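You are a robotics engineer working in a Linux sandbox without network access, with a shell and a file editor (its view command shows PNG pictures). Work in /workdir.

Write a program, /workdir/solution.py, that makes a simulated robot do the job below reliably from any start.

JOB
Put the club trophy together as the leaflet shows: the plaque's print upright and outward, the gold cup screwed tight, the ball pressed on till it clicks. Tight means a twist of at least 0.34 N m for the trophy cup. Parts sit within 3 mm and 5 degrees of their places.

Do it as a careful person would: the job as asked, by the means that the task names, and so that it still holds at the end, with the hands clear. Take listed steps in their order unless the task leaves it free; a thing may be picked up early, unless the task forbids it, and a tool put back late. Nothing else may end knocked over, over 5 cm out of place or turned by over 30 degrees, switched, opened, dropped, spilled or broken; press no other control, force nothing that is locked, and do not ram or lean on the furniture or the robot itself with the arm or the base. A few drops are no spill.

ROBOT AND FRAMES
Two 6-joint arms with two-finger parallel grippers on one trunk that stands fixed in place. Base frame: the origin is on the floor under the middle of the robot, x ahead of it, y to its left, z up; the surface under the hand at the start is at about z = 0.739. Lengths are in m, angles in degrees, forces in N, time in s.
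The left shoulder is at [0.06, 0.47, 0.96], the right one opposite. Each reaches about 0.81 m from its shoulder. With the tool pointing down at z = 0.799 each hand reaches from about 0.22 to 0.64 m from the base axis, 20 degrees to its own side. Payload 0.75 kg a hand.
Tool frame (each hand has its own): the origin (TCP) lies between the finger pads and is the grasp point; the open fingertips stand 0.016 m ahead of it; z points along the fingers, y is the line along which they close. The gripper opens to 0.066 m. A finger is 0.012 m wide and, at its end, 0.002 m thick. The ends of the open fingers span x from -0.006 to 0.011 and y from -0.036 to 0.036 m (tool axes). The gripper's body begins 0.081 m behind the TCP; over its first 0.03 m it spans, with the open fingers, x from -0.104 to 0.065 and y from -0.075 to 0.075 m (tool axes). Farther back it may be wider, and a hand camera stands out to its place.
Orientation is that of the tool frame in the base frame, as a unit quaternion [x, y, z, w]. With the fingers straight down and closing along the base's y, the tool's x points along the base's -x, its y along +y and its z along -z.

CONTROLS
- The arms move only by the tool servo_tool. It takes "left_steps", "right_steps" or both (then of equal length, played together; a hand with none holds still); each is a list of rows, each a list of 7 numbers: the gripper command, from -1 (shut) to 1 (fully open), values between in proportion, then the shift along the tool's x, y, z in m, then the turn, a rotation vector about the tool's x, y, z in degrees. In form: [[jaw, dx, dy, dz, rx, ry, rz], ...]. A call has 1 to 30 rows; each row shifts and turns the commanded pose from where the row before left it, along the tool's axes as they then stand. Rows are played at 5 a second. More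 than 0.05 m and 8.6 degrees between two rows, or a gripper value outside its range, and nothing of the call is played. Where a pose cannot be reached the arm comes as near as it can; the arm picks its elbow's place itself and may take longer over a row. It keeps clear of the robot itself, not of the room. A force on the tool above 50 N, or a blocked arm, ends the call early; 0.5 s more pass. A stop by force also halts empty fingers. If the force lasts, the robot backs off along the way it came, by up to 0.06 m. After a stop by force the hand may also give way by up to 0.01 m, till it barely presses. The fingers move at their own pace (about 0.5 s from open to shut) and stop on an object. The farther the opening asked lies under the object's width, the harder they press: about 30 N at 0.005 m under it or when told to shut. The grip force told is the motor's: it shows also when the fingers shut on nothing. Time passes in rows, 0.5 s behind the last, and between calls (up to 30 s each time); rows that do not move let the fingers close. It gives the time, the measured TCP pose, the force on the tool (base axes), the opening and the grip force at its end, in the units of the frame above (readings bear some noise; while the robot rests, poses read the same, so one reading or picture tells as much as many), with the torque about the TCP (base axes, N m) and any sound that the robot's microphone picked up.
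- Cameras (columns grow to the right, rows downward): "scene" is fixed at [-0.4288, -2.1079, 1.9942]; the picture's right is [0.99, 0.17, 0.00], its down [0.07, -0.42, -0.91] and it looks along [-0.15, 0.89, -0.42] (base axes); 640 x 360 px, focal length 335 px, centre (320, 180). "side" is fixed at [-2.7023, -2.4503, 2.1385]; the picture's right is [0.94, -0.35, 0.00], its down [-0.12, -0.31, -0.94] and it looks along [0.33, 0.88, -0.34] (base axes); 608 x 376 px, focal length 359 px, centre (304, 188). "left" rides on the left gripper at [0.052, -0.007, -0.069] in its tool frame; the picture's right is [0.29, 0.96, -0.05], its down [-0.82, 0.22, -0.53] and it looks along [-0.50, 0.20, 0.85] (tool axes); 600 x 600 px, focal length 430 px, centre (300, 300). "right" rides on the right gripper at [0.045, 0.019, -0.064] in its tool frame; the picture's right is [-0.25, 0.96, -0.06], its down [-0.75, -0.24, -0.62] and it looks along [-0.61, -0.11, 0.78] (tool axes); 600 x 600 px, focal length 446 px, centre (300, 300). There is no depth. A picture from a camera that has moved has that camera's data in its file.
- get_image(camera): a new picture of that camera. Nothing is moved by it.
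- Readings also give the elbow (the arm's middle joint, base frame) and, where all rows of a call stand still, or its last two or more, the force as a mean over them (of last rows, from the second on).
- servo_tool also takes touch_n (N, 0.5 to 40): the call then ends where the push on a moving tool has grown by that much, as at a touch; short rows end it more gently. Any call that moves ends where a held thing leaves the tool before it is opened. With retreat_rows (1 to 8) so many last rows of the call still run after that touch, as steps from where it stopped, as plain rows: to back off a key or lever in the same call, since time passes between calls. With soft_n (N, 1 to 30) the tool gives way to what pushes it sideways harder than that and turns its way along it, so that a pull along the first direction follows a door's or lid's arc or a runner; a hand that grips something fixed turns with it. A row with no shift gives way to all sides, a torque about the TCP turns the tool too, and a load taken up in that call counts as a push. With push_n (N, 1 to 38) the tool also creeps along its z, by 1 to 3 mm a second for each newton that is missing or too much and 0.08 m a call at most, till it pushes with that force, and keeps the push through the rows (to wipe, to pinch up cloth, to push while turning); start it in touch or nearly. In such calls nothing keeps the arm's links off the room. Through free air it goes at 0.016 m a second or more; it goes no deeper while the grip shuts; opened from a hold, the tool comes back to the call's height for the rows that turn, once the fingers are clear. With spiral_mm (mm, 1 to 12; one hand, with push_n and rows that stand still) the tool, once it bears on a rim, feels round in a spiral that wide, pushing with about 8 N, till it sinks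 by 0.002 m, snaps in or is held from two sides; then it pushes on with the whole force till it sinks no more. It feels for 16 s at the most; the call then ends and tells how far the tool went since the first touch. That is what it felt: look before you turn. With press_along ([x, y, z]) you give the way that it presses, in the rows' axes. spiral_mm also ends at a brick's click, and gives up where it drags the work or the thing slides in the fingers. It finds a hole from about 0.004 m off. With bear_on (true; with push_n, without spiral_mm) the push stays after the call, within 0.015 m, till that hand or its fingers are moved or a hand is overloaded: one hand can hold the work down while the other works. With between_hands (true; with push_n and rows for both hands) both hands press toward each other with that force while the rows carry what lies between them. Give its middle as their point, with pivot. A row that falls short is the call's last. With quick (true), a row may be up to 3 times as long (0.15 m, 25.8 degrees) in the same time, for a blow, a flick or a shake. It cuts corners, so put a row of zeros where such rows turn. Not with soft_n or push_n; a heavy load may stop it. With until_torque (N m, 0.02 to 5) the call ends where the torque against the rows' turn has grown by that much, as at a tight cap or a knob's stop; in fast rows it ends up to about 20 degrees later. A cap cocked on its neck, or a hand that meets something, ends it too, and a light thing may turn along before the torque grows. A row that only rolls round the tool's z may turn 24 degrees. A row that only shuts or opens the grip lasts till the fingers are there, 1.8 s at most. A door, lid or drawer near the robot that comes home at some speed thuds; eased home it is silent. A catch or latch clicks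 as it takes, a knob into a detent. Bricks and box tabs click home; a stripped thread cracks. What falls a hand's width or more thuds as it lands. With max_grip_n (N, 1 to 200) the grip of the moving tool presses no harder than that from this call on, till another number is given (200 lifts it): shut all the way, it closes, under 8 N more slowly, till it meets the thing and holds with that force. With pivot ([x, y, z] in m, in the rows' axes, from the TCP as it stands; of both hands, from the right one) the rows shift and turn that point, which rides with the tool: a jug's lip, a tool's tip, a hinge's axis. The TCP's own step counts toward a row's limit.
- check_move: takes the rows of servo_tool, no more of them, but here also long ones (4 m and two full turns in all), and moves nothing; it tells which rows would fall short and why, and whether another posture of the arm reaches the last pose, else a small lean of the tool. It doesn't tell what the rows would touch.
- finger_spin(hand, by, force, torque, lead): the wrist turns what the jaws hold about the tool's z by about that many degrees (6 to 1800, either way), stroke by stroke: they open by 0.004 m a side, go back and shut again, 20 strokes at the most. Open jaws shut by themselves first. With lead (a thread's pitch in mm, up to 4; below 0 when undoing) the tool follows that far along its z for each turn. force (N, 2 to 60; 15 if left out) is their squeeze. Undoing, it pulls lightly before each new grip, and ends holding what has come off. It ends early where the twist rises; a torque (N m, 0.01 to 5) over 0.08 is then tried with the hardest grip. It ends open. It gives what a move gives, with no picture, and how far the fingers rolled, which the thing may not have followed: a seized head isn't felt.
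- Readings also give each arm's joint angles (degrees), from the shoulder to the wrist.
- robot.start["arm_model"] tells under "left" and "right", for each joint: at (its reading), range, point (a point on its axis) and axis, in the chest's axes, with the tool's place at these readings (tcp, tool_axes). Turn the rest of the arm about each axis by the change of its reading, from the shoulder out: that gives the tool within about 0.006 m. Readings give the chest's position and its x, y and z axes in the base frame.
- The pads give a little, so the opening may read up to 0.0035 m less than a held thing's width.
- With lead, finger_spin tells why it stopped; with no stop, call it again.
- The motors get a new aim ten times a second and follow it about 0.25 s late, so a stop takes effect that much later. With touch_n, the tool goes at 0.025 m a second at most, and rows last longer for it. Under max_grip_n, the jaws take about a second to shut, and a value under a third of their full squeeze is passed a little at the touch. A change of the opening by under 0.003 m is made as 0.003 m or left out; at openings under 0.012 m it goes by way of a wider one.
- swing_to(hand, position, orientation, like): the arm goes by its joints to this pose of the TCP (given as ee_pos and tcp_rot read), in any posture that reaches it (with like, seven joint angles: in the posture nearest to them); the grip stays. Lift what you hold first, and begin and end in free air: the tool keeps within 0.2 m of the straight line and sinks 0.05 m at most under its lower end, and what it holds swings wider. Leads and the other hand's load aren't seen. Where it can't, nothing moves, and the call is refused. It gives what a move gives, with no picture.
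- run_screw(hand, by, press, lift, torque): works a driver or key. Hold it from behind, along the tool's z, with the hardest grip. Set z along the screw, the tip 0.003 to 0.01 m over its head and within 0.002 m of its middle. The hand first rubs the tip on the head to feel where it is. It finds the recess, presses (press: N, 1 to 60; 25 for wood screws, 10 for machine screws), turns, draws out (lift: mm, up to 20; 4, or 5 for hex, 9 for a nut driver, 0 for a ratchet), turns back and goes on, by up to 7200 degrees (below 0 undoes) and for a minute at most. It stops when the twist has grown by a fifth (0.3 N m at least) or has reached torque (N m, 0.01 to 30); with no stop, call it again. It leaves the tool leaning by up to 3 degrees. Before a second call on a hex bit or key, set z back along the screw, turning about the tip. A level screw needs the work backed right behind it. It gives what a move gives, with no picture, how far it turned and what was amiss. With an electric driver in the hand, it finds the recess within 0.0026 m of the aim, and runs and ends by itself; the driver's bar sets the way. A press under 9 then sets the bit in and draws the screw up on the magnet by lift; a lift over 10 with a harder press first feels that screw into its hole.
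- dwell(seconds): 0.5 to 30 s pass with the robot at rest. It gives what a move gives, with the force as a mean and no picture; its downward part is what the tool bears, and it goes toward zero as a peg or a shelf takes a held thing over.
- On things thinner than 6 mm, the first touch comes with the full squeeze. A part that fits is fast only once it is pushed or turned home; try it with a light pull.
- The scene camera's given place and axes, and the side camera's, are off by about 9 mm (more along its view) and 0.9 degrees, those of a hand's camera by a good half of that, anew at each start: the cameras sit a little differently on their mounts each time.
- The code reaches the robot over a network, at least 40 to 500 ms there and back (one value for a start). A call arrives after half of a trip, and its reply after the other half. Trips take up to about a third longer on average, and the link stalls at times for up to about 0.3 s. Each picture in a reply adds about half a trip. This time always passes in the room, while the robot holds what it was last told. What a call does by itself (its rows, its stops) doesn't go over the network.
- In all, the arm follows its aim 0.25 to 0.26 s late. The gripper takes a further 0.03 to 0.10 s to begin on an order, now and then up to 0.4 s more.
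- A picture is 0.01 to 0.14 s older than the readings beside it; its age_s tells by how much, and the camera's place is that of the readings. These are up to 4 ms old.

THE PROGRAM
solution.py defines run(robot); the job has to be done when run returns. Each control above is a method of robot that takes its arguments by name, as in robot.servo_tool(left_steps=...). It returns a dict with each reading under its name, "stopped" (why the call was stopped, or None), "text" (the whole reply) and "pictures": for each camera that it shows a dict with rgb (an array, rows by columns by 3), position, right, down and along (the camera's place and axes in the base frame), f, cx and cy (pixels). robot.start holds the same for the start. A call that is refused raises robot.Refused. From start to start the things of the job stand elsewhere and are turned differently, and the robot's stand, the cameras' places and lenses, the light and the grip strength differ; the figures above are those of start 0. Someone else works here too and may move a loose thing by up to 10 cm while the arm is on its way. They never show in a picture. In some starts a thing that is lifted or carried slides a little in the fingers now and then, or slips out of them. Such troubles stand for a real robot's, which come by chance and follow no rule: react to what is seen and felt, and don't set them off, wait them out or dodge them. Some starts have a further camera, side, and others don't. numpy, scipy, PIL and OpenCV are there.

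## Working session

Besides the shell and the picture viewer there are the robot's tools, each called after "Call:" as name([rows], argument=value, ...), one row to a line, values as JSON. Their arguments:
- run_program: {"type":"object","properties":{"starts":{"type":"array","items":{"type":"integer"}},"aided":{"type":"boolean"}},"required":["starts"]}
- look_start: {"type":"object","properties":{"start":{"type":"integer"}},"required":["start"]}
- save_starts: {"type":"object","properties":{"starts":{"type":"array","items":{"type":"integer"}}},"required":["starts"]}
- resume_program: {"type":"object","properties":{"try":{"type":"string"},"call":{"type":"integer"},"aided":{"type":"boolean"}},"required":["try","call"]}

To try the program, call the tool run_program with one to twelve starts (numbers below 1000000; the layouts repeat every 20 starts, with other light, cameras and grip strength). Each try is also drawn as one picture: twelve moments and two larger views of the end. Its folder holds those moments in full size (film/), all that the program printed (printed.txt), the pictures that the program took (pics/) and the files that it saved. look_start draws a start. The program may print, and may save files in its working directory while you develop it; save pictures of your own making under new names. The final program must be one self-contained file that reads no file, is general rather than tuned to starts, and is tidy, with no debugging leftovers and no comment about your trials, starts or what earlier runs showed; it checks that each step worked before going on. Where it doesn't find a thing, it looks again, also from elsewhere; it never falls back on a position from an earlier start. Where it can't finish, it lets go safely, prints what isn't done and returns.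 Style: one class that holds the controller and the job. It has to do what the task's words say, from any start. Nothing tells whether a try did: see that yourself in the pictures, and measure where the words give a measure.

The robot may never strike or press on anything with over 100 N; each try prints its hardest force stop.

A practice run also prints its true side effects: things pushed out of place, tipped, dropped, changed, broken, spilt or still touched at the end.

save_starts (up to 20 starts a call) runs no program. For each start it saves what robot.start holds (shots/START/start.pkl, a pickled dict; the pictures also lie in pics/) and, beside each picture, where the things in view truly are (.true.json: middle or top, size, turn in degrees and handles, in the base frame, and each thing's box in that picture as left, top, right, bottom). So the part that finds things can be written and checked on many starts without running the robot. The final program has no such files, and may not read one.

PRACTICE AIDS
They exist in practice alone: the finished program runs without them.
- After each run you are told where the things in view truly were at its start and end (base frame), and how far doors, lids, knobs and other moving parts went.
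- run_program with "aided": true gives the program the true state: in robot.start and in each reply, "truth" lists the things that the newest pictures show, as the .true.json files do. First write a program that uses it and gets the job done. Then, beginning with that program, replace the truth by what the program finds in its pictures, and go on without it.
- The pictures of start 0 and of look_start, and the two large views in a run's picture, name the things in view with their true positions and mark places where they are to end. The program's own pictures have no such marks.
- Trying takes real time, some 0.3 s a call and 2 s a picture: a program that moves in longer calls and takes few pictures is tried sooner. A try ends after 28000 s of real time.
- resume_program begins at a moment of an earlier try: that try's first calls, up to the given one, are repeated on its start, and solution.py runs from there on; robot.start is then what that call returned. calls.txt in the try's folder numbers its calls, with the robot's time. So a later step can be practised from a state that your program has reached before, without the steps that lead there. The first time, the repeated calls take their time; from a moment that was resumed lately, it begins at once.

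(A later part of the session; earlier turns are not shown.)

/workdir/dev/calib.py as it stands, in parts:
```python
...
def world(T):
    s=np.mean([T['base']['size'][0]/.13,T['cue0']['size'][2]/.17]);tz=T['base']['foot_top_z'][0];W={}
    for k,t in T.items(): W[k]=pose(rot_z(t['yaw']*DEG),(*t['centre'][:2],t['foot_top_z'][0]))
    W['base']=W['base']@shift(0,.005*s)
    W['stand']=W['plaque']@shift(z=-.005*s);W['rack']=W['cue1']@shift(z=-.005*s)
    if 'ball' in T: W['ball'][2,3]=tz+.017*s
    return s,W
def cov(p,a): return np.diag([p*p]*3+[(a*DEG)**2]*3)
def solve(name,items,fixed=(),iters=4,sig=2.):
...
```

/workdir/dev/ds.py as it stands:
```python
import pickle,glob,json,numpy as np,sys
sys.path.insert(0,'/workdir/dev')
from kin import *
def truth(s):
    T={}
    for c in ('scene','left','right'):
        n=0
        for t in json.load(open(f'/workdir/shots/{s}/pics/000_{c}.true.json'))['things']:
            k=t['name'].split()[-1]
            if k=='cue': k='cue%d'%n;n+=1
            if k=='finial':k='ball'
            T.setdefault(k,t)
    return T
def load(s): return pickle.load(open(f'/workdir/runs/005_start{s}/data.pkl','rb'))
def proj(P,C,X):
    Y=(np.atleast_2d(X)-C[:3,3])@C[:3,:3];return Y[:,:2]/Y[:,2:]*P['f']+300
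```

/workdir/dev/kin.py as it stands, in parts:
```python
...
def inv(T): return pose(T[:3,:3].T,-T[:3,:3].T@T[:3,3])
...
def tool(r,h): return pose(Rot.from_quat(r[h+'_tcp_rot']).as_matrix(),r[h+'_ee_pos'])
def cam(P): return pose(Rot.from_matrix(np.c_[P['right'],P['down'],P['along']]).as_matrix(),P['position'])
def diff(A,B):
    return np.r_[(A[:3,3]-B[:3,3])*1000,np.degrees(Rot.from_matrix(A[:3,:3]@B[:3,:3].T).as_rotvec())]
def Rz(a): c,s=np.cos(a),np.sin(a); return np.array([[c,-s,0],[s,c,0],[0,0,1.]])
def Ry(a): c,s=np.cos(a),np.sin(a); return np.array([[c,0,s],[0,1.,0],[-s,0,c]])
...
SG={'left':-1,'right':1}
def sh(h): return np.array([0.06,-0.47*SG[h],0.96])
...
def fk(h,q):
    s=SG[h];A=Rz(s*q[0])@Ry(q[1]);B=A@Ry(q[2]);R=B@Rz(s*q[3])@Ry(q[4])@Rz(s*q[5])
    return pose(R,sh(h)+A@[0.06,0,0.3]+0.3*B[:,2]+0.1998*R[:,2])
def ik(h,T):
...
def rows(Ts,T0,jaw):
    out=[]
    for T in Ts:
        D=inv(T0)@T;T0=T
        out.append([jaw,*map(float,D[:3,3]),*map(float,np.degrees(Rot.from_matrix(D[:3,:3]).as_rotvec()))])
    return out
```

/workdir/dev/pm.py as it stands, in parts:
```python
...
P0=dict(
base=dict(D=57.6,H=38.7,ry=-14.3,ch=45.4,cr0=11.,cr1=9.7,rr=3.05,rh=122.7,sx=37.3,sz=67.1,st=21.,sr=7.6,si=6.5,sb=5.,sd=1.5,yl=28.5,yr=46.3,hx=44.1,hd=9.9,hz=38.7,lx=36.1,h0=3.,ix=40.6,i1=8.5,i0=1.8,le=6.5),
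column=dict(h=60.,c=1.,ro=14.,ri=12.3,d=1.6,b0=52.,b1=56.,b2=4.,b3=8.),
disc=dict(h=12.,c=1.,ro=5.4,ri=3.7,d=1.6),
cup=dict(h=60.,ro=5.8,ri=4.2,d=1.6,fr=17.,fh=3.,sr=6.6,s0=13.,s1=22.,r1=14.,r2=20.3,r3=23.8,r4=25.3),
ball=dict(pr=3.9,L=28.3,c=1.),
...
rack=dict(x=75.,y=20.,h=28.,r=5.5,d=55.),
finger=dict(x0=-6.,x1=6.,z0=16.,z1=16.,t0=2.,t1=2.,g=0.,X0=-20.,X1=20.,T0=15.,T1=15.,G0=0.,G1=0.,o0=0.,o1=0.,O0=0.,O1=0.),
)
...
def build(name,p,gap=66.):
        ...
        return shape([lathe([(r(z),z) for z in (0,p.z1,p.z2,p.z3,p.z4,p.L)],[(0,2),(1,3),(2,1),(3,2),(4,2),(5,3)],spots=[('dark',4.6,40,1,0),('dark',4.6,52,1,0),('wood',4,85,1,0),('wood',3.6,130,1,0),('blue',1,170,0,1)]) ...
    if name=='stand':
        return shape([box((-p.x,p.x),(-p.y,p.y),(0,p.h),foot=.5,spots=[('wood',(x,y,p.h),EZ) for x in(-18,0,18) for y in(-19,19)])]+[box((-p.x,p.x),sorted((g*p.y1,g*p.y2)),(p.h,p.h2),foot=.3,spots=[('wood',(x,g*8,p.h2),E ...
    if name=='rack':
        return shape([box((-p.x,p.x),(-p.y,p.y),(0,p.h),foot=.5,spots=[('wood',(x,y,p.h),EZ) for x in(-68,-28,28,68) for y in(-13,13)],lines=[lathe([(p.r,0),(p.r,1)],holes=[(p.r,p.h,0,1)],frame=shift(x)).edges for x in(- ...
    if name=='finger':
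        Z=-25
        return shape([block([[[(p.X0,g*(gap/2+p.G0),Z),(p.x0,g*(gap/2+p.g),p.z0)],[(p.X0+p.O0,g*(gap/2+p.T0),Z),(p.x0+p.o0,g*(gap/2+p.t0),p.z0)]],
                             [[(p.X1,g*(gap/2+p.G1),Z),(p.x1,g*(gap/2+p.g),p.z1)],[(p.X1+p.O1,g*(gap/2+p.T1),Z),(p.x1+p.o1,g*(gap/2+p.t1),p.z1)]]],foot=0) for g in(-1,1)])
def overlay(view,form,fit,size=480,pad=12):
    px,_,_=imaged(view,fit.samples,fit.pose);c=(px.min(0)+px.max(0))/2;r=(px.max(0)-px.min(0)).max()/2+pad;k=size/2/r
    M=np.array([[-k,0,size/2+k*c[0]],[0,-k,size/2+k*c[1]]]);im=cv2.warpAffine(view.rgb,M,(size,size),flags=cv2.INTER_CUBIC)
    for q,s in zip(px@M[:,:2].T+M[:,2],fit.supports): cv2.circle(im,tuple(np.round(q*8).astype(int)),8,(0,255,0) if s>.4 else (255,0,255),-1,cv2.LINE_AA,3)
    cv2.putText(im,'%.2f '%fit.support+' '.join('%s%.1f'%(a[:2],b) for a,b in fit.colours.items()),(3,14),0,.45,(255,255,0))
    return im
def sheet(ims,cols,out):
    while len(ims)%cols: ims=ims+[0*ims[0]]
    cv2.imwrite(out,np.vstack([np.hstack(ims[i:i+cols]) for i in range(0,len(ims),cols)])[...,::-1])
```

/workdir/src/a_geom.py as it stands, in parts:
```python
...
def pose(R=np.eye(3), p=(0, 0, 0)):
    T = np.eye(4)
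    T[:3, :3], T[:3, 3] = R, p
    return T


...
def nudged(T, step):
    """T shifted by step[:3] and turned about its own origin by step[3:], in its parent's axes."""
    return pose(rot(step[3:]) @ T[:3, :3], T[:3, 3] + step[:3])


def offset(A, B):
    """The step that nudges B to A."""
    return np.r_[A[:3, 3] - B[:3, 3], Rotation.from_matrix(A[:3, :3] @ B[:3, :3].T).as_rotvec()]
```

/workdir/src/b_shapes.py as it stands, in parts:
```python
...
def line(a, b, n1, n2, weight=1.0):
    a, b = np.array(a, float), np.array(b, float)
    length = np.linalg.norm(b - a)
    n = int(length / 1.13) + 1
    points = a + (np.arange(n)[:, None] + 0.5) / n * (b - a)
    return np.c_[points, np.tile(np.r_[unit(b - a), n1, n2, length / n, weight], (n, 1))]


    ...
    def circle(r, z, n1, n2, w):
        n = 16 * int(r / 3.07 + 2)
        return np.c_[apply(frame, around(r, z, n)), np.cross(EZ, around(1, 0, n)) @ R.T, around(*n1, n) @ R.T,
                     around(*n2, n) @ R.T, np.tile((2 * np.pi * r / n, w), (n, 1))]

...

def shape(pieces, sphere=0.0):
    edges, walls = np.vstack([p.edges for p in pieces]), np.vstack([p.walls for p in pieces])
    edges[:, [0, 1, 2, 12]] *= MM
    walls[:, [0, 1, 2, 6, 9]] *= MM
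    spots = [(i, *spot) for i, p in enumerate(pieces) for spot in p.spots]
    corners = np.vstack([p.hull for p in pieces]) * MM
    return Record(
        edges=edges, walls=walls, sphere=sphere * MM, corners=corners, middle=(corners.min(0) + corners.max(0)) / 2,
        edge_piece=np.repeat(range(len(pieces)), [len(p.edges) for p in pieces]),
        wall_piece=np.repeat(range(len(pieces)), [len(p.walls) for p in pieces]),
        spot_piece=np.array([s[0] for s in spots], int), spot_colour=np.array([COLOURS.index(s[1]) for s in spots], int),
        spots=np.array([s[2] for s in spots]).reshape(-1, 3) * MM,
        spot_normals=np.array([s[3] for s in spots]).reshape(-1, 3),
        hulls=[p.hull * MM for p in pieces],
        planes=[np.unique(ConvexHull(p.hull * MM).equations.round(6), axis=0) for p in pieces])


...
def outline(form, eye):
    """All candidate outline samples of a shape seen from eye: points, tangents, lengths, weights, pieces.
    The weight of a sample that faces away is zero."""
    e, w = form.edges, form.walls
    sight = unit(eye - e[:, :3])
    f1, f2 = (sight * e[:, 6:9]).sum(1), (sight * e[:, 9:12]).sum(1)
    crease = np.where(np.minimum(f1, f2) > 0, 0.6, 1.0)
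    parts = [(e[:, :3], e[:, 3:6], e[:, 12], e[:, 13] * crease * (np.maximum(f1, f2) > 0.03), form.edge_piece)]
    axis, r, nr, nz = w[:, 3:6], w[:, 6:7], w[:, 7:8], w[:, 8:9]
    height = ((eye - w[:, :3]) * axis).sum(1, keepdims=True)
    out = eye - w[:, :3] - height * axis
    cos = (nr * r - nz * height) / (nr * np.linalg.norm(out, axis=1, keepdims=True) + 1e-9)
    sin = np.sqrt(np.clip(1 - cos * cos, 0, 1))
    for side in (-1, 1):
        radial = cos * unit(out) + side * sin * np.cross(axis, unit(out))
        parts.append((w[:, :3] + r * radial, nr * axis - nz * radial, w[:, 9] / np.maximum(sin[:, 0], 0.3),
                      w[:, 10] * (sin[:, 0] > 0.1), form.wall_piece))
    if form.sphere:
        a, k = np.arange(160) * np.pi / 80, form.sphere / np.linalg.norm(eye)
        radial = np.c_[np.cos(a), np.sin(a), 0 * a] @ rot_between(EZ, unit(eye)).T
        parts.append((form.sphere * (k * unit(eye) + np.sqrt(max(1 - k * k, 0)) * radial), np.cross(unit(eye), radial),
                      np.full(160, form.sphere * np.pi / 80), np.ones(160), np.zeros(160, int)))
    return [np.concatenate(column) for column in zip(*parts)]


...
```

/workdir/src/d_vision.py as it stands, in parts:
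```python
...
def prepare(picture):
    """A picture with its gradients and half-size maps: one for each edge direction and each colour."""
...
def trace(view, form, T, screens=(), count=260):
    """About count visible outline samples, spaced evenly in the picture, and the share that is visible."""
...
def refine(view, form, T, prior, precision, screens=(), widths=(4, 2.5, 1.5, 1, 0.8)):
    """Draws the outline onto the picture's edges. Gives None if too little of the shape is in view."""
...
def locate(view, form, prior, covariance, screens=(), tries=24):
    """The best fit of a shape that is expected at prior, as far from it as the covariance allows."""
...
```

View /tmp/a.png

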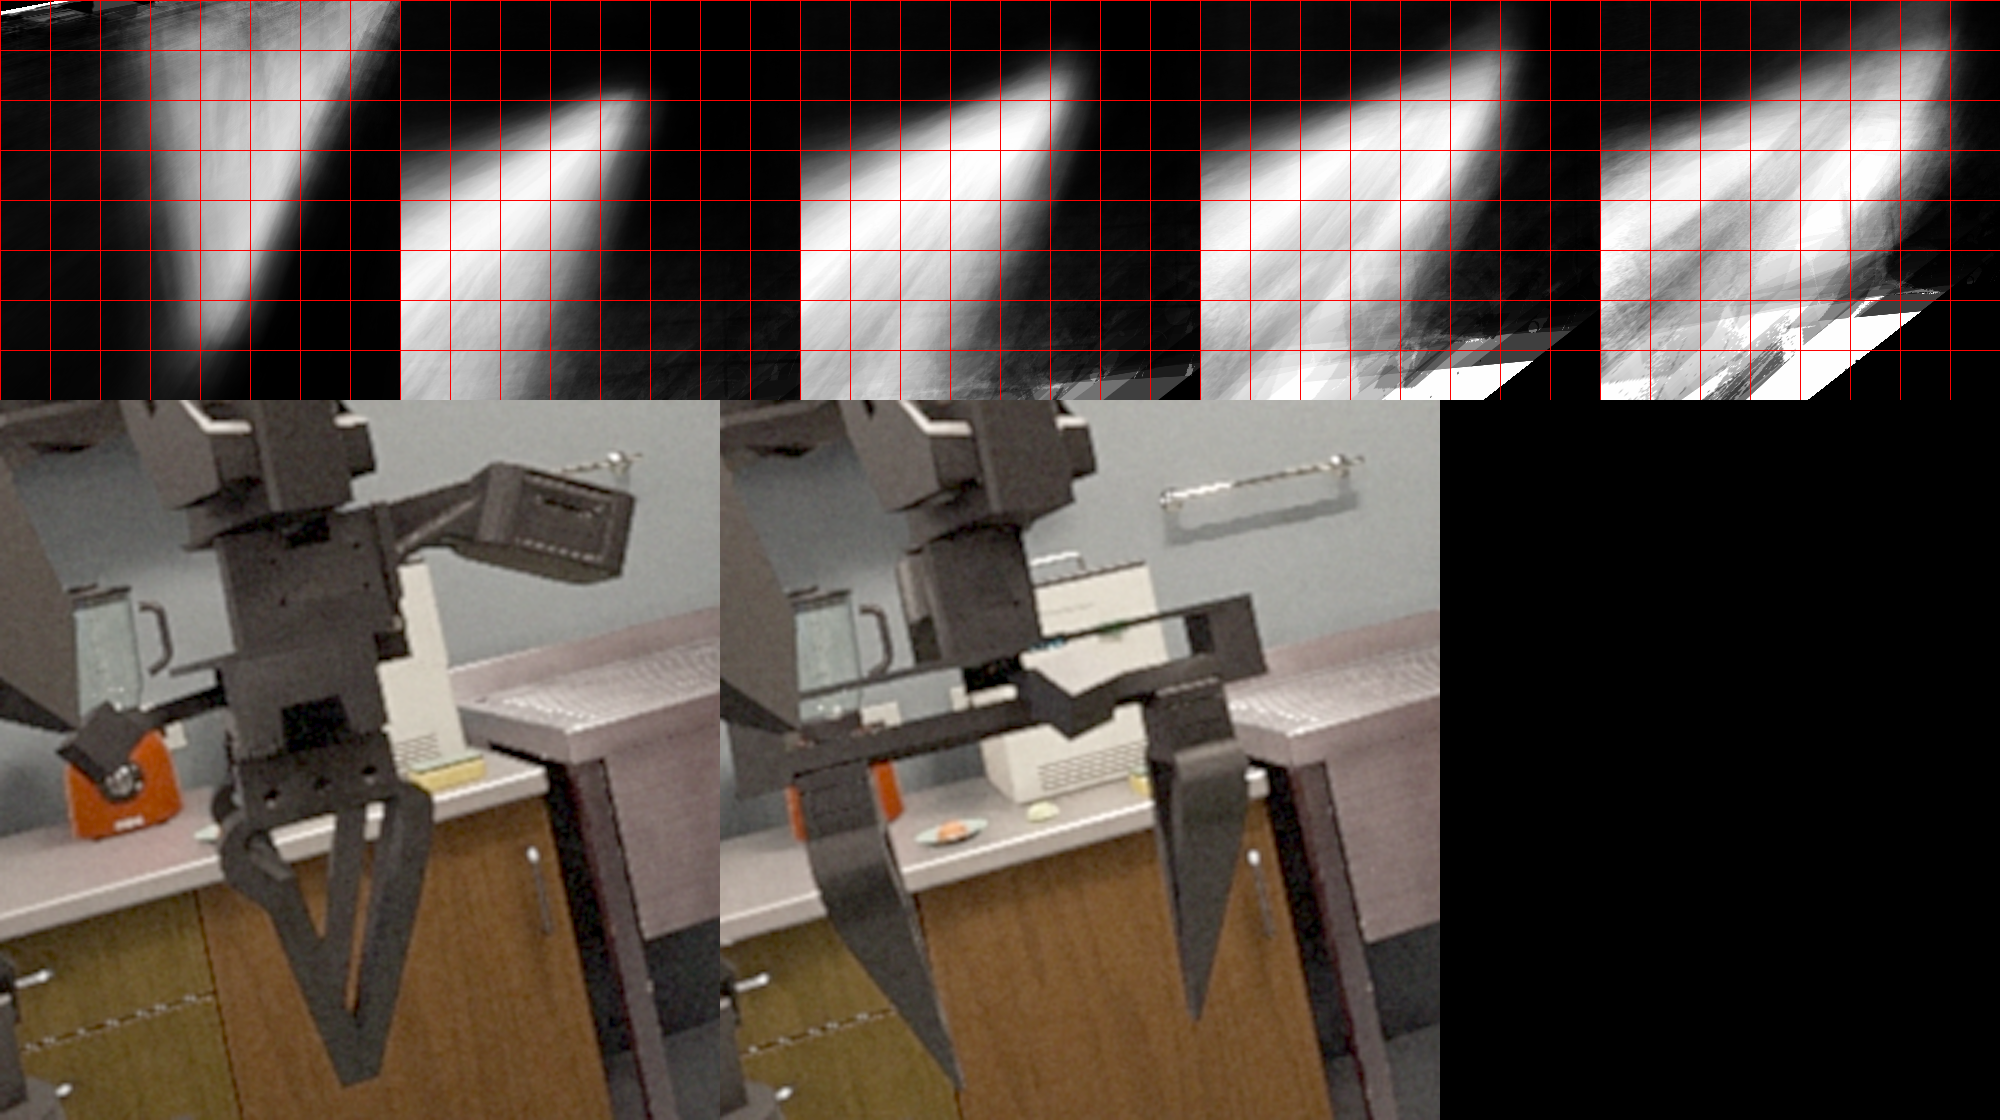

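```bash
cd /workdir; python3 - <<'EOF'
import re
s=open('src/b_shapes.py').read()
s=s.replace("def shape(pieces, sphere=0.0):","def shape(pieces, sphere=0.0, crease=0.6):").replace("sphere=sphere * MM, corners","sphere=sphere * MM, crease=crease, corners").replace("> 0, 0.6, 1.0)","> 0, form.crease, 1.0)")
open('src/b_shapes.py','w').write(s)
s=open('dev/pm.py').read()
s=s.replace("finger=dict(x0=-6.,x1=6.,z0=16.,z1=16.,t0=2.,t1=2.,g=0.,X0=-20.,X1=20.,T0=15.,T1=15.,G0=0.,G1=0.,","finger=dict(x0=-5.5,x1=5.,z0=15.,z1=15.,t0=1.,t1=1.,g=0.,X0=-11.,X1=15.,T0=13.,T1=13.,G0=0.,G1=0.,").replace("Z=-25","Z=-15").replace("foot=0) for g in(-1,1)])","foot=0,spots=[('dark',(x,g*gap/2,z),-g*EY) for x,z in((0,10),(0,3),(8,-8))]) for g in(-1,1)],crease=0)")
open('dev/pm.py','w').write(s)
EOF
cat > dev/calib_f.py <<'EOF'
import sys;sys.path.insert(0,'/workdir/dev')
from calib import *
V=[]
for s in range(0,40):
    d=pickle.load(open(f'shots/{s}/start.pkl','rb'))
    for h in ('left','right'):
        P=d['pictures'][h];V.append((inv(ds.cam(P))@ds.tool(d,h),P,d[h+'_finger_gap'],(s,h)))
for st in (0,1,2,3,6,14):
    for d in ds.load(st):
        if d['tag']=='jaw':
            P=d['pic'];h=d['hand'];g=d['read'][h+'_finger_gap']
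            if .01<g<.06:V.append((inv(ds.cam(P))@ds.tool(d['read'],h),P,g,(st,h)))
items=[]
for T,P,g,tag in V:
    v=prepare(P);g=round(g*2000)/2;F=build('finger',P0['finger'],g);cv=cov(.003,.35)
    f=locate(v,F,T,cv,tries=24);f=refine(v,F,f.pose,T,np.linalg.inv(cv),widths=(8,5,3,2));v.maps=np.broadcast_to(np.float32(0),v.maps.shape)
    items.append(Record(view=v,fit=f,prior=T,prec=np.linalg.inv(cv),screens=(),gap=g,tag=tag))
solve('finger',items,fixed=['o0','O0'],iters=12,sig=3)
E=np.array([offset(inv(I.fit.pose),inv(I.prior))*([1000]*3+[57.3]*3) for I in items])
print(E[:80].mean(0),E[:80].std(0))
for I,e in sorted(zip(items,E),key=lambda a:a[0].tag):
    if I.tag[0] in(1,2): print(I.tag,I.gap,round(I.fit.support,2),e)
items.sort(key=lambda I:I.fit.support)
sheet([overlay(I.view,None,I.fit) for I in [items[i] for i in (0,3,20,60)]],4,f'/tmp/a.png')
EOF
python3 dev/calib_f.py | head -2; python3 dev/calib_f.py
```

```text
finger 116 support [0.77 0.94 0.97] {'x0': -3.16, 'x1': 6.91, 'z0': 16.82, 'z1': 16.85, 't0': 1.0, 't1': 1.83, 'g': 0.16, 'X0': -14.44, 'X1': 14.87, 'T0': 13.0, 'T1': 15.74, 'G0': 3.25, 'G1': 3.66, 'o0': 0.0, 'o1': -0.09, 'O0': 0.0, 'O1': -1.58} sd [0.29 0.29 0.32 0.32 3.   0.06 0.05 0.32 1.67 3.   0.17 0.06 0.19 0.03 1.66]
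[ 0.42 -0.18 -0.36 -0.04 -0.04  0.06] [3.84 3.14 4.58 0.29 0.28 0.47]
finger 116 support [0.9  0.95 0.97] {'x0': -2.99, 'x1': 7.08, 'z0': 16.23, 'z1': 16.27, 't0': 1.0, 't1': 1.82, 'g': 0.13, 'X0': -14.04, 'X1': 14.74, 'T0': 13.0, 'T1': 15.46, 'G0': 3.16, 'G1': 3.56, 'o0': 0.0, 'o1': -0.09, 'O0': 0.0, 'O1': -1.39} sd [0.29 0.29 0.32 0.32 3.   0.06 0.05 0.32 1.67 3.   0.17 0.06 0.19 0.03 1.66]
[ 0.23  0.15 -0.17 -0.02 -0.03  0.04] [4.03 3.06 4.57 0.3  0.27 0.42]
(1, 'left') 66.0 0.96 [-9.41 -3.14  2.85 -0.18  0.01 -0.32]
(1, 'left') 50.0 0.91 [-9.25 -3.    2.46 -0.09  0.03 -0.34]
(1, 'left') 33.0 0.92 [-9.26 -3.18  2.01 -0.1   0.09 -0.44]
(1, 'left') 17.0 0.94 [-9.04 -2.89  1.61 -0.03  0.14 -0.25]
(1, 'right') 66.0 0.97 [-0.02 -6.32 -1.58  0.15  0.35  0.18]
(1, 'right') 50.0 0.96 [ 0.01 -6.06 -1.86  0.18  0.43  0.39]
(1, 'right') 33.0 0.95 [ 0.08 -6.2  -2.3   0.12  0.4   0.34]
(1, 'right') 17.0 0.89 [ 0.64 -6.19 -3.81  0.03  0.5   0.36]
(2, 'left') 66.0 0.93 [-4.38  1.    1.12 -0.09 -0.11 -0.1 ]
(2, 'left') 50.0 0.99 [-4.    1.4   0.74  0.01 -0.03  0.02]
(2, 'left') 33.0 0.98 [-3.94  1.41  0.51  0.08  0.02  0.01]
(2, 'left') 17.0 0.93 [-3.72  1.31 -0.31  0.05  0.13 -0.02]
(2, 'right') 66.0 0.91 [ 2.37  2.35 -0.19 -0.23  0.56  0.06]
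(2, 'right') 50.0 0.95 [ 2.07  2.7   0.01 -0.25  0.59  0.16]
(2, 'right') 33.0 0.95 [ 2.27  3.06 -0.34 -0.15  0.6   0.23]
(2, 'right') 17.0 0.95 [ 2.53  2.49 -0.83 -0.31  0.69 -0.05]
```

View /tmp/a.png

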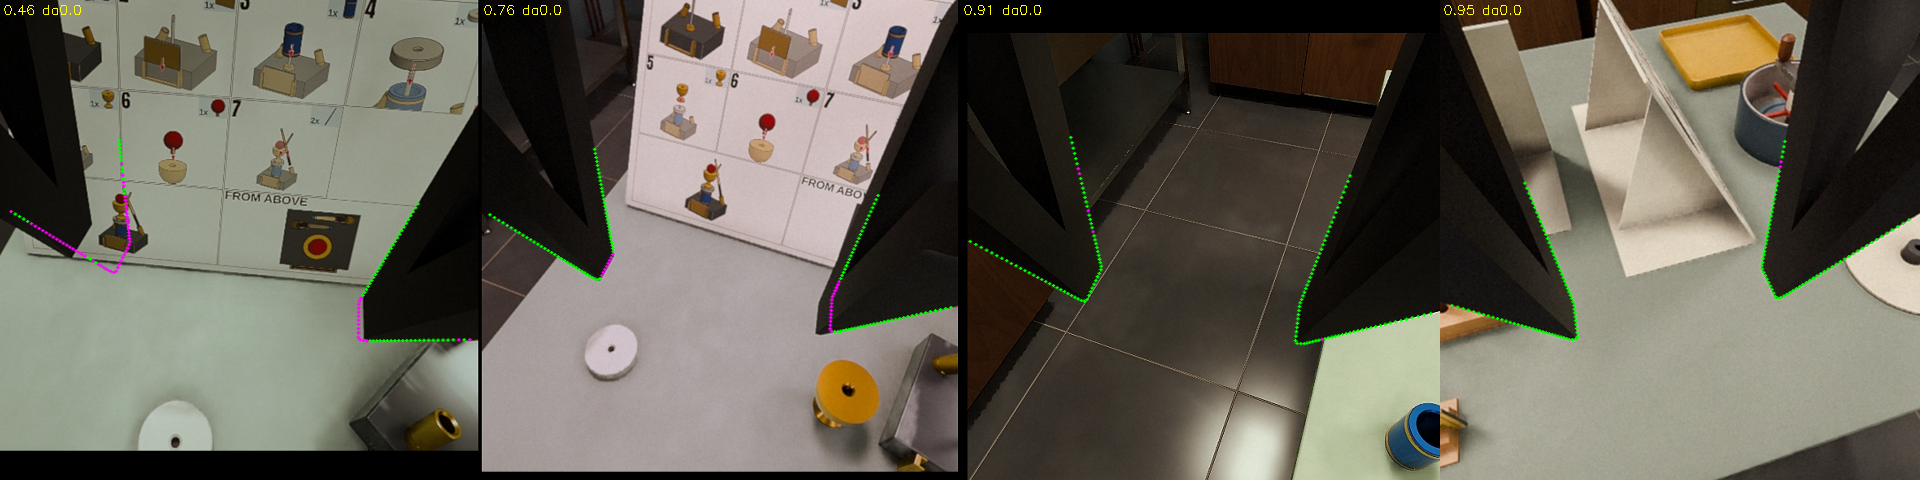

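```bash
cd /workdir; cat > dev/armerr.py <<'EOF'
import sys;sys.path.insert(0,'/workdir/dev')
from calib import *
B=build('base',P0['base']);F=build('finger',P0['finger'],66);out=[]
for st in (0,1,2,3,6,14):
    s,W=world(ds.truth(st));D=ds.load(st)
    for h in ('left','right'):
        L=[d for d in D if d['hand']==h and d['tag'] not in('jaw','hand')];V=[prepare(d['pic']) for d in L]
        X0=inv(ds.tool(L[0]['read'],h))@ds.cam(L[0]['pic'])
        X0=nudged(X0,np.mean([offset(inv(ds.tool(d['read'],h))@ds.cam(d['pic']),X0) for d in L],0))
        fs=[locate(v,F,inv(X0),cov(.005,.35),tries=48) for v in V[5:9]];X=inv(max(fs,key=lambda f:f.support).pose)
        for d,v in zip(L,V):
            v.free=cv2.dilate(cv2.morphologyEx((v.rgb.max(2)<42).astype(np.uint8),cv2.MORPH_OPEN,np.ones((5,5))),np.ones((5,5)))==0;v.free[:230]=True
            Tr=ds.cam(d['pic'])@inv(X0)
            pr=inv(Tr@X)@W['base'];pr[:3,3]/=s
            if trace(v,B,pr).share<.45: continue
            f=locate(v,B,pr,cov(.012,3))
            if not f or f.support<.58: continue
            T=f.pose.copy();T[:3,3]*=s;Tt=W['base']@inv(T)@inv(X)
            q=ds.ik(h,Tr);qt=ds.ik(h,Tt)
            out.append((st,h,q,Tr,Tt,f,X,s,W['base']))
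            if qt is not None and st in (2,3): print(st,h,np.round(q/DEG),'dq',(qt-q)/DEG,'dT',np.round(ds.diff(Tt,Tr),1))
pickle.dump(out,open('/tmp/armerr.pkl','wb'));print(len(out))
EOF
python3 dev/armerr.py | sed 's/  */ /g'
```

```text
2 left [ 33. 24. 84. 21. 61. -64.] dq [-0.39 -2.29 3.41 2.12 -4.45 0.82] dT [ 0.7 0.1 5.4 -2.9 -1.4 3.4]
2 left [51. 27. 56. 0. 97. 12.] dq [-0.01 -3.49 4.73 2.01 -4.99 1.72] dT [-6.1 -3.4 5.2 -4.2 -0.7 1.6]
2 left [ 39. 17. 80. 6. 77. -34.] dq [-0.16 -2.92 3.83 1.75 -4.6 1.62] dT [-3.9 -2.1 4.8 -3.7 -1.5 2.5]
2 left [ 29. 17. 82. 16. 73. -62.] dq [-0.51 -2.31 2.8 1.76 -3.67 1.18] dT [ 0.1 -0.4 6.3 -2.9 -1.5 2.9]
2 left [53. 26. 57. -1. 96. 20.] dq [ 0.4 -2.67 3.49 1.62 -4.25 2.23] dT [-6.6 -6.2 4.7 -3.8 -0.7 1.7]
2 left [ 26. -4. 140. 9. 35. -34.] dq [ 0.03 -2.7 3.08 1.55 -3.77 1.95] dT [-4.1 0.6 2.5 -2.3 -2.4 3.4]
2 right [ 39. 19. 81. 12. 68. -43.] dq [-0.95 -1.13 1.37 1.55 -0.44 -0.71] dT [-0.9 -5.1 3. 1.3 0.6 -0.6]
2 right [ 52. 43. 28. 0. 110. -1.] dq [-0.94 -0.94 0.28 1.88 0.54 -0.56] dT [-0.3 -4.4 7.4 1.2 1.3 0.3]
2 right [ 79. 49. 41. -29. 91. 86.] dq [-0.4 -0.5 -0.06 1.83 0.13 -0.41] dT [-1.8 -0.4 2.3 0.6 1.8 -0.1]
2 right [ 62. 14. 91. -11. 59. 31.] dq [-0.33 -1.09 0.95 1.39 -0.06 -0.33] dT [-3.4 -3.6 2.6 0.7 1. -0.4]
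2 right [53. 42. 52. -0. 82. 3.] dq [-0.49 -1.23 1.71 1.27 -0.78 -0.16] dT [-1.6 -2.7 2.8 1. 0.8 -0.4]
2 right [ 45. 27. 83. -3. 84. -11.] dq [-0.8 -1.26 1.41 1.17 -0.32 -0.69] dT [-2.5 -4.9 3. 1. 0.8 -0.5]
2 right [ 31. 12. 115. 17. 46. -67.] dq [-0.85 -1.03 1.03 0.89 -0.12 -0.15] dT [-1.2 -5. 2.7 0.7 0.2 -1.3]
2 right [57. 21. 98. 1. 63. 39.] dq [-0.2 -0.99 1.28 1.17 -0.52 0.18] dT [-4.2 -2.4 1.6 0.7 0.7 -1. ]
2 right [53. 30. 80. 4. 84. 17.] dq [-0.49 -1.41 1.7 1.42 -0.47 -0.33] dT [-4.1 -3.6 3.7 1. 1. -0.7]
2 right [ 26. 13. 86. 9. 74. -45.] dq [-1.08 -0.86 0.68 1.28 0.12 -0.72] dT [-1. -5.1 3.6 1.1 0.3 -0.5]
2 right [49. 28. 57. -4. 93. 57.] dq [-0.24 -0.57 0.12 1.09 0.37 0.04] dT [-2.8 -0.6 4.1 0.8 0.8 -0.2]
3 left [ 50. -21. 149. 13. 20. -19.] dq [ -1.34 0.2 -0.56 1.46 2.98 -10.01] dT [-1.1 5.4 -2.4 3.6 -1.7 -6.8]
3 left [ 22. -19. 144. 42. 42. -83.] dq [-0.25 0.66 -0.84 -2.99 2.75 -4.8 ] dT [-4.9 4.3 -3. 2.5 -1.2 -7. ]
3 left [49. 34. 69. 14. 85. 62.] dq [ 0.29 1. -2.15 -2.27 3.25 -4.78] dT [ 1.9 5.6 1.5 1.6 -0.4 -6.1]
3 left [ 56. 31. 67. -9. 98. -32.] dq [-0.07 0.12 -0.71 -2.59 1.91 -5.38] dT [ 5.7 7.9 5.5 2.4 0.4 -5. ]
3 left [ 30. -4. 119. 21. 57. -72.] dq [-0.05 0.38 -1.12 -2.95 2.94 -4.67] dT [-1.2 8.4 -0.1 2.9 -0.9 -6.5]
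3 left [ 58. 3. 131. -0. 44. 5.] dq [-0.27 -0.23 -0.16 -2.18 2.27 -5.83] dT [ 2.5 9. 1.8 2.6 -0.4 -7. ]
3 left [ 58. 15. 112. -2. 67. -7.] dq [-0.25 -0.3 -0.2 -2.55 2.24 -5.84] dT [ 5.4 9.9 4.7 2.1 0.5 -6.8]
3 right [62. 27. 84. 2. 54. -7.] dq [-0.92 -0.81 0.55 1.77 1.15 1.66] dT [ 0.2 -6.6 3.3 0.1 2.3 -3.1]
3 right [ 76. 36. 65. -13. 71. 54.] dq [-0.48 -0.89 0.39 1.21 1.2 2.58] dT [-0.4 -5.8 4.9 0.2 1.5 -3.4]
3 right [66. 33. 71. -2. 66. 12.] dq [-0.86 -0.93 0.61 1.62 1.19 1.87] dT [ 0.1 -6.9 4.4 -0. 2. -3.1]
3 right [ 62. 35. 68. 2. 68. -12.] dq [-0.86 -0.98 0.9 1.5 0.89 1.96] dT [-0.1 -6.9 4. 0.1 2. -3.1]
3 right [ 86. 22. 97. -35. 48. 75.] dq [-0.5 -0.95 0.31 1.24 1.01 2.56] dT [ 2.5 -5.8 4.3 1. 1.5 -3.8]
3 right [ 20. -4. 110. 2. 73. -58.] dq [-1.47 -0.14 0.23 1. 1.38 1.45] dT [-3.7 -6.6 -0.2 0.4 1.8 -3.1]
78
```

```bash
cd /workdir; cat > /tmp/e.py <<'EOF'
import sys;sys.path.insert(0,'/workdir/dev')
from calib import *
from scipy.optimize import least_squares
O=pickle.load(open('/tmp/armerr.pkl','rb'))
for comp in (1e-6,1.):
  A=[]
  for st in (0,1,2,3,6,14):
    L=[o for o in O if o[0]==st and o[2] is not None]
    def res(x,raw=False):
        r=[]
        for _,h,q,Tr,Tt,f,X,s,Wb in L:
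            y=x[5:19] if h=='left' else x[19:]
            g=np.array([0,np.hypot(*(Tr[:2,3]-ds.sh(h)[:2]))/.5-1,np.sin(q[1]+q[2])-1,0,0,0])
            dq=y[:6]*DEG+g*y[12]*DEG*comp
            z=Tr[:3,2];Bq=ds.Rz(ds.SG[h]*q[0])@ds.Ry(q[1]+q[2]);tq=np.cross(z,-EZ)
            dq[3]+=y[13]*DEG*comp*tq@Bq[:,2]*ds.SG[h];dq[4]+=y[13]*DEG*comp*tq@(Bq@ds.Rz(ds.SG[h]*q[3]))[:,1]
            Xn=nudged(X,y[6:12]*([MM]*3+[DEG]*3));T=f.pose.copy();T[:3,3]*=s*(1+x[4]/100)
            Tt=nudged(Wb,np.r_[x[:3]*MM,0,0,x[3]*DEG])@inv(T)@inv(Xn)
            r.append(ds.diff(Tt,ds.fk(h,q+dq)))
        if raw: return np.array(r)
        return np.r_[(np.array(r)/[1,1,1,.2,.2,.2]).ravel(),x/([.5,.5,.5,.3,.2]+([4]*6+[.7]*3+[.4]*3+[1,1])*2)]
    f=least_squares(res,np.zeros(33),loss='soft_l1');r=res(f.x,True);A.append(r)
    if comp==1:
        print(st,len(L),f.x[:5],r.std(0))
        d=pickle.load(open(f'shots/{st}/start.pkl','rb'))
        for h,y in(('left',f.x[5:19]),('right',f.x[19:])):
            T=ds.tool(d,h);print('  ',y,ds.diff(ds.fk(h,ds.ik(h,T)+y[:6]*DEG),T))
  print(np.vstack(A).std(0))
EOF
python3 /tmp/e.py | sed 's/  */ /g'
```

```text
[0.67 0.78 0.93 0.15 0.15 0.1 ]
0 12 [ 0.41 -0.03 0.07 -0.36 -0.59] [0.44 0.73 0.41 0.06 0.16 0.05]
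 [ 0.42 -0.77 1.11 -0.13 -2. 1.73 1.71 -0.26 -0.12 0.08 0.02 0.04 -0.02 0.07] [-1.1 -3.11 -0.32 -1.38 -0.94 1.32]
 [-0.22 -0.43 0.45 1.16 -0.52 4.79 0.57 -0.14 0.03 -0.11 -0.19 0.13 0.22 -0.2 ] [-1.97 1.21 0.99 1.05 0.59 -5.15]
1 12 [-0.11 -0.24 0.03 -0.13 -0.41] [0.74 0.65 0.7 0.08 0.1 0.07]
 [ 1.16 -0.63 1.2 -2.25 -2.42 4.1 0.3 -0.08 0.05 0.01 -0.15 -0.03 0.29 -0.02] [-0.28 -5.78 -0.14 -0.44 -2.93 3.02]
 [-0.31 -0.01 0.26 0.4 -0.15 -1.22 2.66 0.24 -0.21 0.01 -0.19 -0.04 0.03 0.19] [-0.47 -0.61 -1.26 0.34 0.24 0.83]
2 17 [ 0.18 -0.15 -0. -0.1 -0.62] [0.5 0.91 0.9 0.17 0.17 0.09]
 [ 0.04 -1.76 2.33 1.8 -3.95 1.64 2.88 -0.09 0.22 -0.04 -0.11 -0.03 0.14 0.59] [-2.01 -6.84 -0.19 -3.56 -1.4 1.58]
 [-0.61 -0.62 0.63 1.32 -0.41 -0.25 1.76 0.19 -0.16 -0. 0.16 -0.01 -0.33 -0.02] [-0.39 -1.3 1.87 1.12 0.82 -0.34]
3 13 [-0.95 0.56 -0.14 0.3 -0.43] [0.66 0.87 1.29 0.21 0.19 0.17]
 [ 0.23 0.06 -0.33 -2.61 1.91 -4.77 0.41 0.38 -0.3 0.24 0.11 -0.09 -0.26 0.15] [ 1.08 8.92 1.63 3. -0.32 -5.37]
 [-0.55 -0.43 -0.1 0.85 1.28 2.01 1.1 -0.56 0.21 -0.55 0.07 0.24 -0.43 0.54] [-2.46 -4.17 3.53 -0.06 1.12 -2.56]
6 14 [ 0.02 -0.67 0.1 -0.37 -0.82] [0.92 0.54 0.8 0.2 0.13 0.1 ]
 [-0.4 -0.48 0.86 2.71 -1.52 0.14 1.63 1.41 -0.17 0.06 -0.05 -0.26 0.31 -0.03] [-3.98 -5.44 -0.76 -2.6 1.37 0.5 ]
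 [-0.92 -0.15 0.31 1.26 1.35 1.39 0.5 -0.23 0.05 -0.22 -0.22 0.13 -0.23 -0.48] [-1.14 -6.14 -0.36 -0.69 1.81 -2.1 ]
14 10 [-0.06 -0.16 -0.01 0.05 -0.25] [0.46 0.76 0.38 0.1 0.14 0.08]
 [-0.86 -0.27 0.44 0.52 1.57 -3.75 1.18 -0. -0.08 0.05 -0.18 -0. 0.3 0.46] [-0.67 8.77 0. 0.96 1.55 -2.87]
 [ 1.11 0.16 0.04 -2.43 -0.82 0.45 2.01 0.21 -0.01 -0.12 -0.06 0. 0.65 0.3 ] [ 2.36 1.98 -1.13 -1.04 -2.29 0.7 ]
[0.66 0.77 0.83 0.15 0.16 0.1 ]
```

```bash
cd /workdir
cat dev/kin.py > solution.py; cat >> solution.py <<'EOF'
import pickle
def run(robot):
    s=robot.start;C={h:tool(s,h) for h in SG};Q={h:ik(h,C[h]) for h in SG};log=[]
    def go(qs,tag):
        a={}
        for h in SG:
            n=int(np.abs(qs[h]-Q[h]).max()/0.05)+1
            Ts=[fk(h,Q[h]+(qs[h]-Q[h])*i/n) for i in range(1,n+1)];a[h+'_steps']=rows(Ts,C[h],1);C[h]=Ts[-1];Q[h]=qs[h]
        r=robot.servo_tool(**a);log.append((tag,dict(Q),{k:v for k,v in r.items() if k not in('truth','pictures')}))
    D=np.diag([-1.,1,-1])
    go({h:ik(h,pose(D,[.3,-.2*SG[h],1.05])) for h in SG},'a')
    go({'left':ik('left',pose(D,[.28,-.0,.99])),'right':ik('right',pose(D,[.36,-.35,1.0]))},'a')
    for j in range(6):
        st=np.radians(0.3 if j==1 else 0.15)
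        for sg,n in((1,8),(-1,16),(1,16)):
            for i in range(n): go({h:Q[h]+np.eye(6)[j]*st*sg for h in SG},j)
    rng=np.random.default_rng(0);q0=dict(Q)
    for i in range(50):
        d=np.radians(rng.uniform(-1,1,6)*[3,3,3,8,8,8]+[0,-3,0,0,0,0])
        go({h:q0[h]+d for h in SG},'r');go(dict(Q),'z')
    pickle.dump(log,open('log.pkl','wb'))
EOF
```

```text
(no output)
```

Call:
run_program(starts=[0,7,13])

```text
start 0: the program crashed; ended at 0 s after 1 calls; force stops 0; side effects: none; picture: runs/007_start0/film.png
truly, at the start (base frame, m): trophy base middle [0.543, 0.0, 0.798], turned -161.0 degrees; model cue middle [0.555, -0.18, 0.826], turned -86.0 degrees; model cue middle [0.559, -0.233, 0.826], turned -86.0 degrees; trophy column middle [0.395, 0.108, 0.768], turned 140.0 degrees; marble disc middle [0.466, 0.137, 0.745], turned 81.0 degrees; plaque middle [0.427, -0.211, 0.768], turned -86.0 degrees; trophy cup middle [0.538, 0.235, 0.768], turned 8.0 degrees; ball finial middle [0.424, -0.089, 0.753], turned 99.0 degrees
truly, at the end (base frame, m): trophy base middle [0.543, 0.0, 0.798], turned -161.0 degrees; model cue middle [0.555, -0.18, 0.826], turned -86.0 degrees; model cue middle [0.559, -0.233, 0.826], turned -86.0 degrees; trophy column middle [0.395, 0.108, 0.768], turned 140.0 degrees; marble disc middle [0.466, 0.137, 0.745], turned 81.0 degrees; plaque middle [0.427, -0.211, 0.768], turned -86.0 degrees; trophy cup middle [0.538, 0.235, 0.768], turned 8.0 degrees; ball finial middle [0.424, -0.089, 0.753], turned 99.0 degrees
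Traceback (most recent call last):
  File "solution.py", line 53, in run
    go({h:ik(h,pose(D,[.3,-.2*SG[h],1.05])) for h in SG},'a')
    ~~^^^^^^^^^^^^^^^^^^^^^^^^^^^^^^^^^^^^^^^^^^^^^^^^^^^^^^^
  File "solution.py", line 51, in go
    r=robot.servo_tool(**a);log.append((tag,dict(Q),{k:v for k,v in r.items() if k not in('truth','pictures')}))
Refused: give rows for one hand, or as many for the one as for the other

start 7: the program crashed; ended at 0 s after 1 calls; force stops 0; side effects: none; picture: runs/007_start7/film.png
truly, at the start (base frame, m): trophy base middle [0.432, 0.017, 0.796], turned -90.0 degrees; model cue middle [0.55, -0.209, 0.826], turned -85.0 degrees; model cue middle [0.554, -0.265, 0.826], turned -85.0 degrees; trophy column middle [0.412, 0.186, 0.764], turned -46.0 degrees; marble disc middle [0.335, 0.192, 0.739], turned -89.0 degrees; plaque middle [0.422, -0.245, 0.764], turned -85.0 degrees; trophy cup middle [0.406, 0.346, 0.764], turned 2.0 degrees; ball finial middle [0.489, -0.269, 0.753], turned -51.0 degrees; trophy leaflet middle [0.704, 0.224, 0.869], turned -85.0 degrees
truly, at the end (base frame, m): trophy base middle [0.432, 0.017, 0.796], turned -90.0 degrees; model cue middle [0.55, -0.209, 0.826], turned -85.0 degrees; model cue middle [0.554, -0.265, 0.826], turned -85.0 degrees; trophy column middle [0.412, 0.186, 0.764], turned -46.0 degrees; marble disc middle [0.335, 0.192, 0.739], turned -89.0 degrees; plaque middle [0.422, -0.245, 0.764], turned -85.0 degrees; trophy cup middle [0.406, 0.346, 0.764], turned 2.0 degrees; ball finial middle [0.489, -0.269, 0.753], turned -51.0 degrees; trophy leaflet middle [0.704, 0.224, 0.869], turned -85.0 degrees
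Traceback (most recent call last):
  File "solution.py", line 53, in run
    go({h:ik(h,pose(D,[.3,-.2*SG[h],1.05])) for h in SG},'a')
    ~~^^^^^^^^^^^^^^^^^^^^^^^^^^^^^^^^^^^^^^^^^^^^^^^^^^^^^^^
  File "solution.py", line 51, in go
    r=robot.servo_tool(**a);log.append((tag,dict(Q),{k:v for k,v in r.items() if k not in('truth','pictures')}))
Refused: give rows for one hand, or as many for the one as for the other

start 13: the program crashed; ended at 0 s after 1 calls; force stops 0; side effects: none; picture: runs/007_start13/film.png
truly, at the start (base frame, m): trophy base middle [0.472, 0.047, 0.79], turned -109.0 degrees; model cue middle [0.502, -0.162, 0.817], turned -94.0 degrees; model cue middle [0.498, -0.214, 0.817], turned -94.0 degrees; trophy column middle [0.358, 0.151, 0.76], turned -73.0 degrees; marble disc middle [0.453, 0.381, 0.737], turned 70.0 degrees; plaque middle [0.371, -0.174, 0.76], turned -94.0 degrees; trophy cup middle [0.464, 0.164, 0.76], turned 106.0 degrees; ball finial middle [0.309, -0.188, 0.746], turned 118.0 degrees; trophy leaflet middle [0.722, 0.234, 0.867], turned -94.0 degrees
truly, at the end (base frame, m): trophy base middle [0.472, 0.047, 0.79], turned -109.0 degrees; model cue middle [0.502, -0.162, 0.817], turned -94.0 degrees; model cue middle [0.498, -0.214, 0.817], turned -94.0 degrees; trophy column middle [0.358, 0.151, 0.76], turned -73.0 degrees; marble disc middle [0.453, 0.381, 0.737], turned 70.0 degrees; plaque middle [0.371, -0.174, 0.76], turned -94.0 degrees; trophy cup middle [0.464, 0.164, 0.76], turned 106.0 degrees; ball finial middle [0.309, -0.188, 0.746], turned 118.0 degrees; trophy leaflet middle [0.722, 0.234, 0.867], turned -94.0 degrees
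Traceback (most recent call last):
  File "solution.py", line 53, in run
    go({h:ik(h,pose(D,[.3,-.2*SG[h],1.05])) for h in SG},'a')
    ~~^^^^^^^^^^^^^^^^^^^^^^^^^^^^^^^^^^^^^^^^^^^^^^^^^^^^^^^
  File "solution.py", line 51, in go
    r=robot.servo_tool(**a);log.append((tag,dict(Q),{k:v for k,v in r.items() if k not in('truth','pictures')}))
Refused: give rows for one hand, or as many for the one as for the other
```

```bash
cd /workdir; sed -i 's/n=int(np.abs(qs\[h\]-Q\[h\]).max()\/0.05)+1/pass/; s/^        a={}/        a={};n=max(int(np.abs(qs[h]-Q[h]).max()\/0.05)+1 for h in SG)/' solution.py; grep -n "a={}" solution.py
```

```text
47:        a={};n=max(int(np.abs(qs[h]-Q[h]).max()/0.05)+1 for h in SG)
```

Call:
run_program(starts=[0,7], aided=true)

```text
start 0: the program ran to its end; ended at 299 s after 342 calls; force stops 0; side effects: none; picture: runs/008_start0/film.png
truly, at the start (base frame, m): trophy base middle [0.543, 0.0, 0.798], turned -161.0 degrees; model cue middle [0.555, -0.18, 0.826], turned -86.0 degrees; model cue middle [0.559, -0.233, 0.826], turned -86.0 degrees; trophy column middle [0.395, 0.108, 0.768], turned 140.0 degrees; marble disc middle [0.466, 0.137, 0.745], turned 81.0 degrees; plaque middle [0.427, -0.211, 0.768], turned -86.0 degrees; trophy cup middle [0.538, 0.235, 0.768], turned 8.0 degrees; ball finial middle [0.424, -0.089, 0.753], turned 99.0 degrees
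truly, at the end (base frame, m): trophy base middle [0.543, 0.0, 0.798], turned -161.0 degrees; model cue middle [0.555, -0.18, 0.826], turned -86.0 degrees; model cue middle [0.559, -0.233, 0.826], turned -86.0 degrees; trophy column middle [0.395, 0.108, 0.768], turned 140.0 degrees; marble disc middle [0.466, 0.137, 0.745], turned 81.0 degrees; plaque middle [0.427, -0.211, 0.768], turned -86.0 degrees; trophy cup middle [0.538, 0.235, 0.768], turned 8.0 degrees; ball finial middle [0.424, -0.089, 0.753], turned 99.0 degrees

start 7: the program ran to its end; ended at 334 s after 342 calls; force stops 0; side effects: none; picture: runs/008_start7/film.png
truly, at the start (base frame, m): trophy base middle [0.432, 0.017, 0.796], turned -90.0 degrees; model cue middle [0.55, -0.209, 0.826], turned -85.0 degrees; model cue middle [0.554, -0.265, 0.826], turned -85.0 degrees; trophy column middle [0.412, 0.186, 0.764], turned -46.0 degrees; marble disc middle [0.335, 0.192, 0.739], turned -89.0 degrees; plaque middle [0.422, -0.245, 0.764], turned -85.0 degrees; trophy cup middle [0.406, 0.346, 0.764], turned 2.0 degrees; ball finial middle [0.489, -0.269, 0.753], turned -51.0 degrees; trophy leaflet middle [0.704, 0.224, 0.869], turned -85.0 degrees
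truly, at the end (base frame, m): trophy base middle [0.432, 0.017, 0.796], turned -90.0 degrees; model cue middle [0.554, -0.265, 0.826], turned -85.0 degrees; trophy column middle [0.412, 0.186, 0.764], turned -46.0 degrees; marble disc middle [0.335, 0.192, 0.739], turned -89.0 degrees; plaque middle [0.422, -0.245, 0.764], turned -85.0 degrees; trophy cup middle [0.406, 0.346, 0.764], turned 2.0 degrees; ball finial middle [0.489, -0.269, 0.753], turned -51.0 degrees
```

```bash
cd /workdir; cat > /tmp/p.py <<'EOF'
import sys;sys.path.insert(0,'/workdir/dev')
from kin import *
import pickle,cv2
np.set_printoptions(precision=2,suppress=True,linewidth=200)
im=np.full((1000,1800,3),255,np.uint8);cols=[(200,0,0),(0,0,220),(0,150,0),(0,0,0)];k=0
for st in (0,7):
    L=pickle.load(open(f'runs/008_start{st}/log.pkl','rb'))
    for h in SG:
        c=np.degrees([l[1][h] for l in L]);m=np.array([l[2][h+'_joint angles'] for l in L])[:,J];tag=[l[0] for l in L]
        for j in range(6):
            I=[i for i,t in enumerate(tag) if t==j];sc=45 if j==1 else 90
            P=np.c_[(c[I,j]-c[I[0]-1,j])*sc+150+300*j,150-(m[I,j]-c[I[0]-1,j])*sc+(k//2)*300].astype(np.int32)
            cv2.polylines(im,[P],False,cols[k],1,cv2.LINE_AA)
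            for p in P: cv2.circle(im,tuple(p),2,cols[k],-1)
            cv2.line(im,(300*j,800),(300*j+290,800),(0,0,0));cv2.line(im,(300*j+150,620),(300*j+150,1000),(0,0,0))
            for i,t in enumerate(tag):
                if t=='r': cv2.circle(im,(int(150+300*j+(c[i,j]-m[i-1,j])*(22 if j<3 else 9)),int(800-(m[i,j]-c[i,j])*(70 if j==1 else 140))),2,cols[k],-1)
        I=np.array([i for i,t in enumerate(tag) if t=='r']);mv=m[I]-m[I-1];e=(m-c)[I]
        print(st,h,'+',np.array([e[mv[:,j]>.3,j].mean() for j in range(6)]),'-',np.array([e[mv[:,j]<-.3,j].mean() for j in range(6)]),'creep',(m[I+1]-m[I]).std(0))
        k+=1
cv2.imwrite('/tmp/a.png',im)
EOF
python3 /tmp/p.py
```

```text
0 left + [-0.21 -0.11 -0.94 -0.31  0.07 -0.28] - [ 0.06  2.13 -0.22  0.11  0.52  0.1 ] creep [0.05 0.1  0.11 0.11 0.09 0.07]
0 right + [-0.43 -0.61 -0.57  0.29 -0.21 -0.56] - [-0.02  1.07  0.3   0.77  0.35 -0.13] creep [0.06 0.05 0.06 0.12 0.1  0.1 ]
7 left + [-0.07 -0.15 -0.93 -0.72  0.08 -0.21] - [ 0.22  2.33 -0.   -0.34  0.54  0.26] creep [0.04 0.07 0.17 0.1  0.13 0.1 ]
7 right + [-0.51 -0.5  -0.57  0.39 -0.28 -0.73] - [-0.13  1.24  0.29  0.84  0.39 -0.23] creep [0.08 0.06 0.07 0.1  0.12 0.13]
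```

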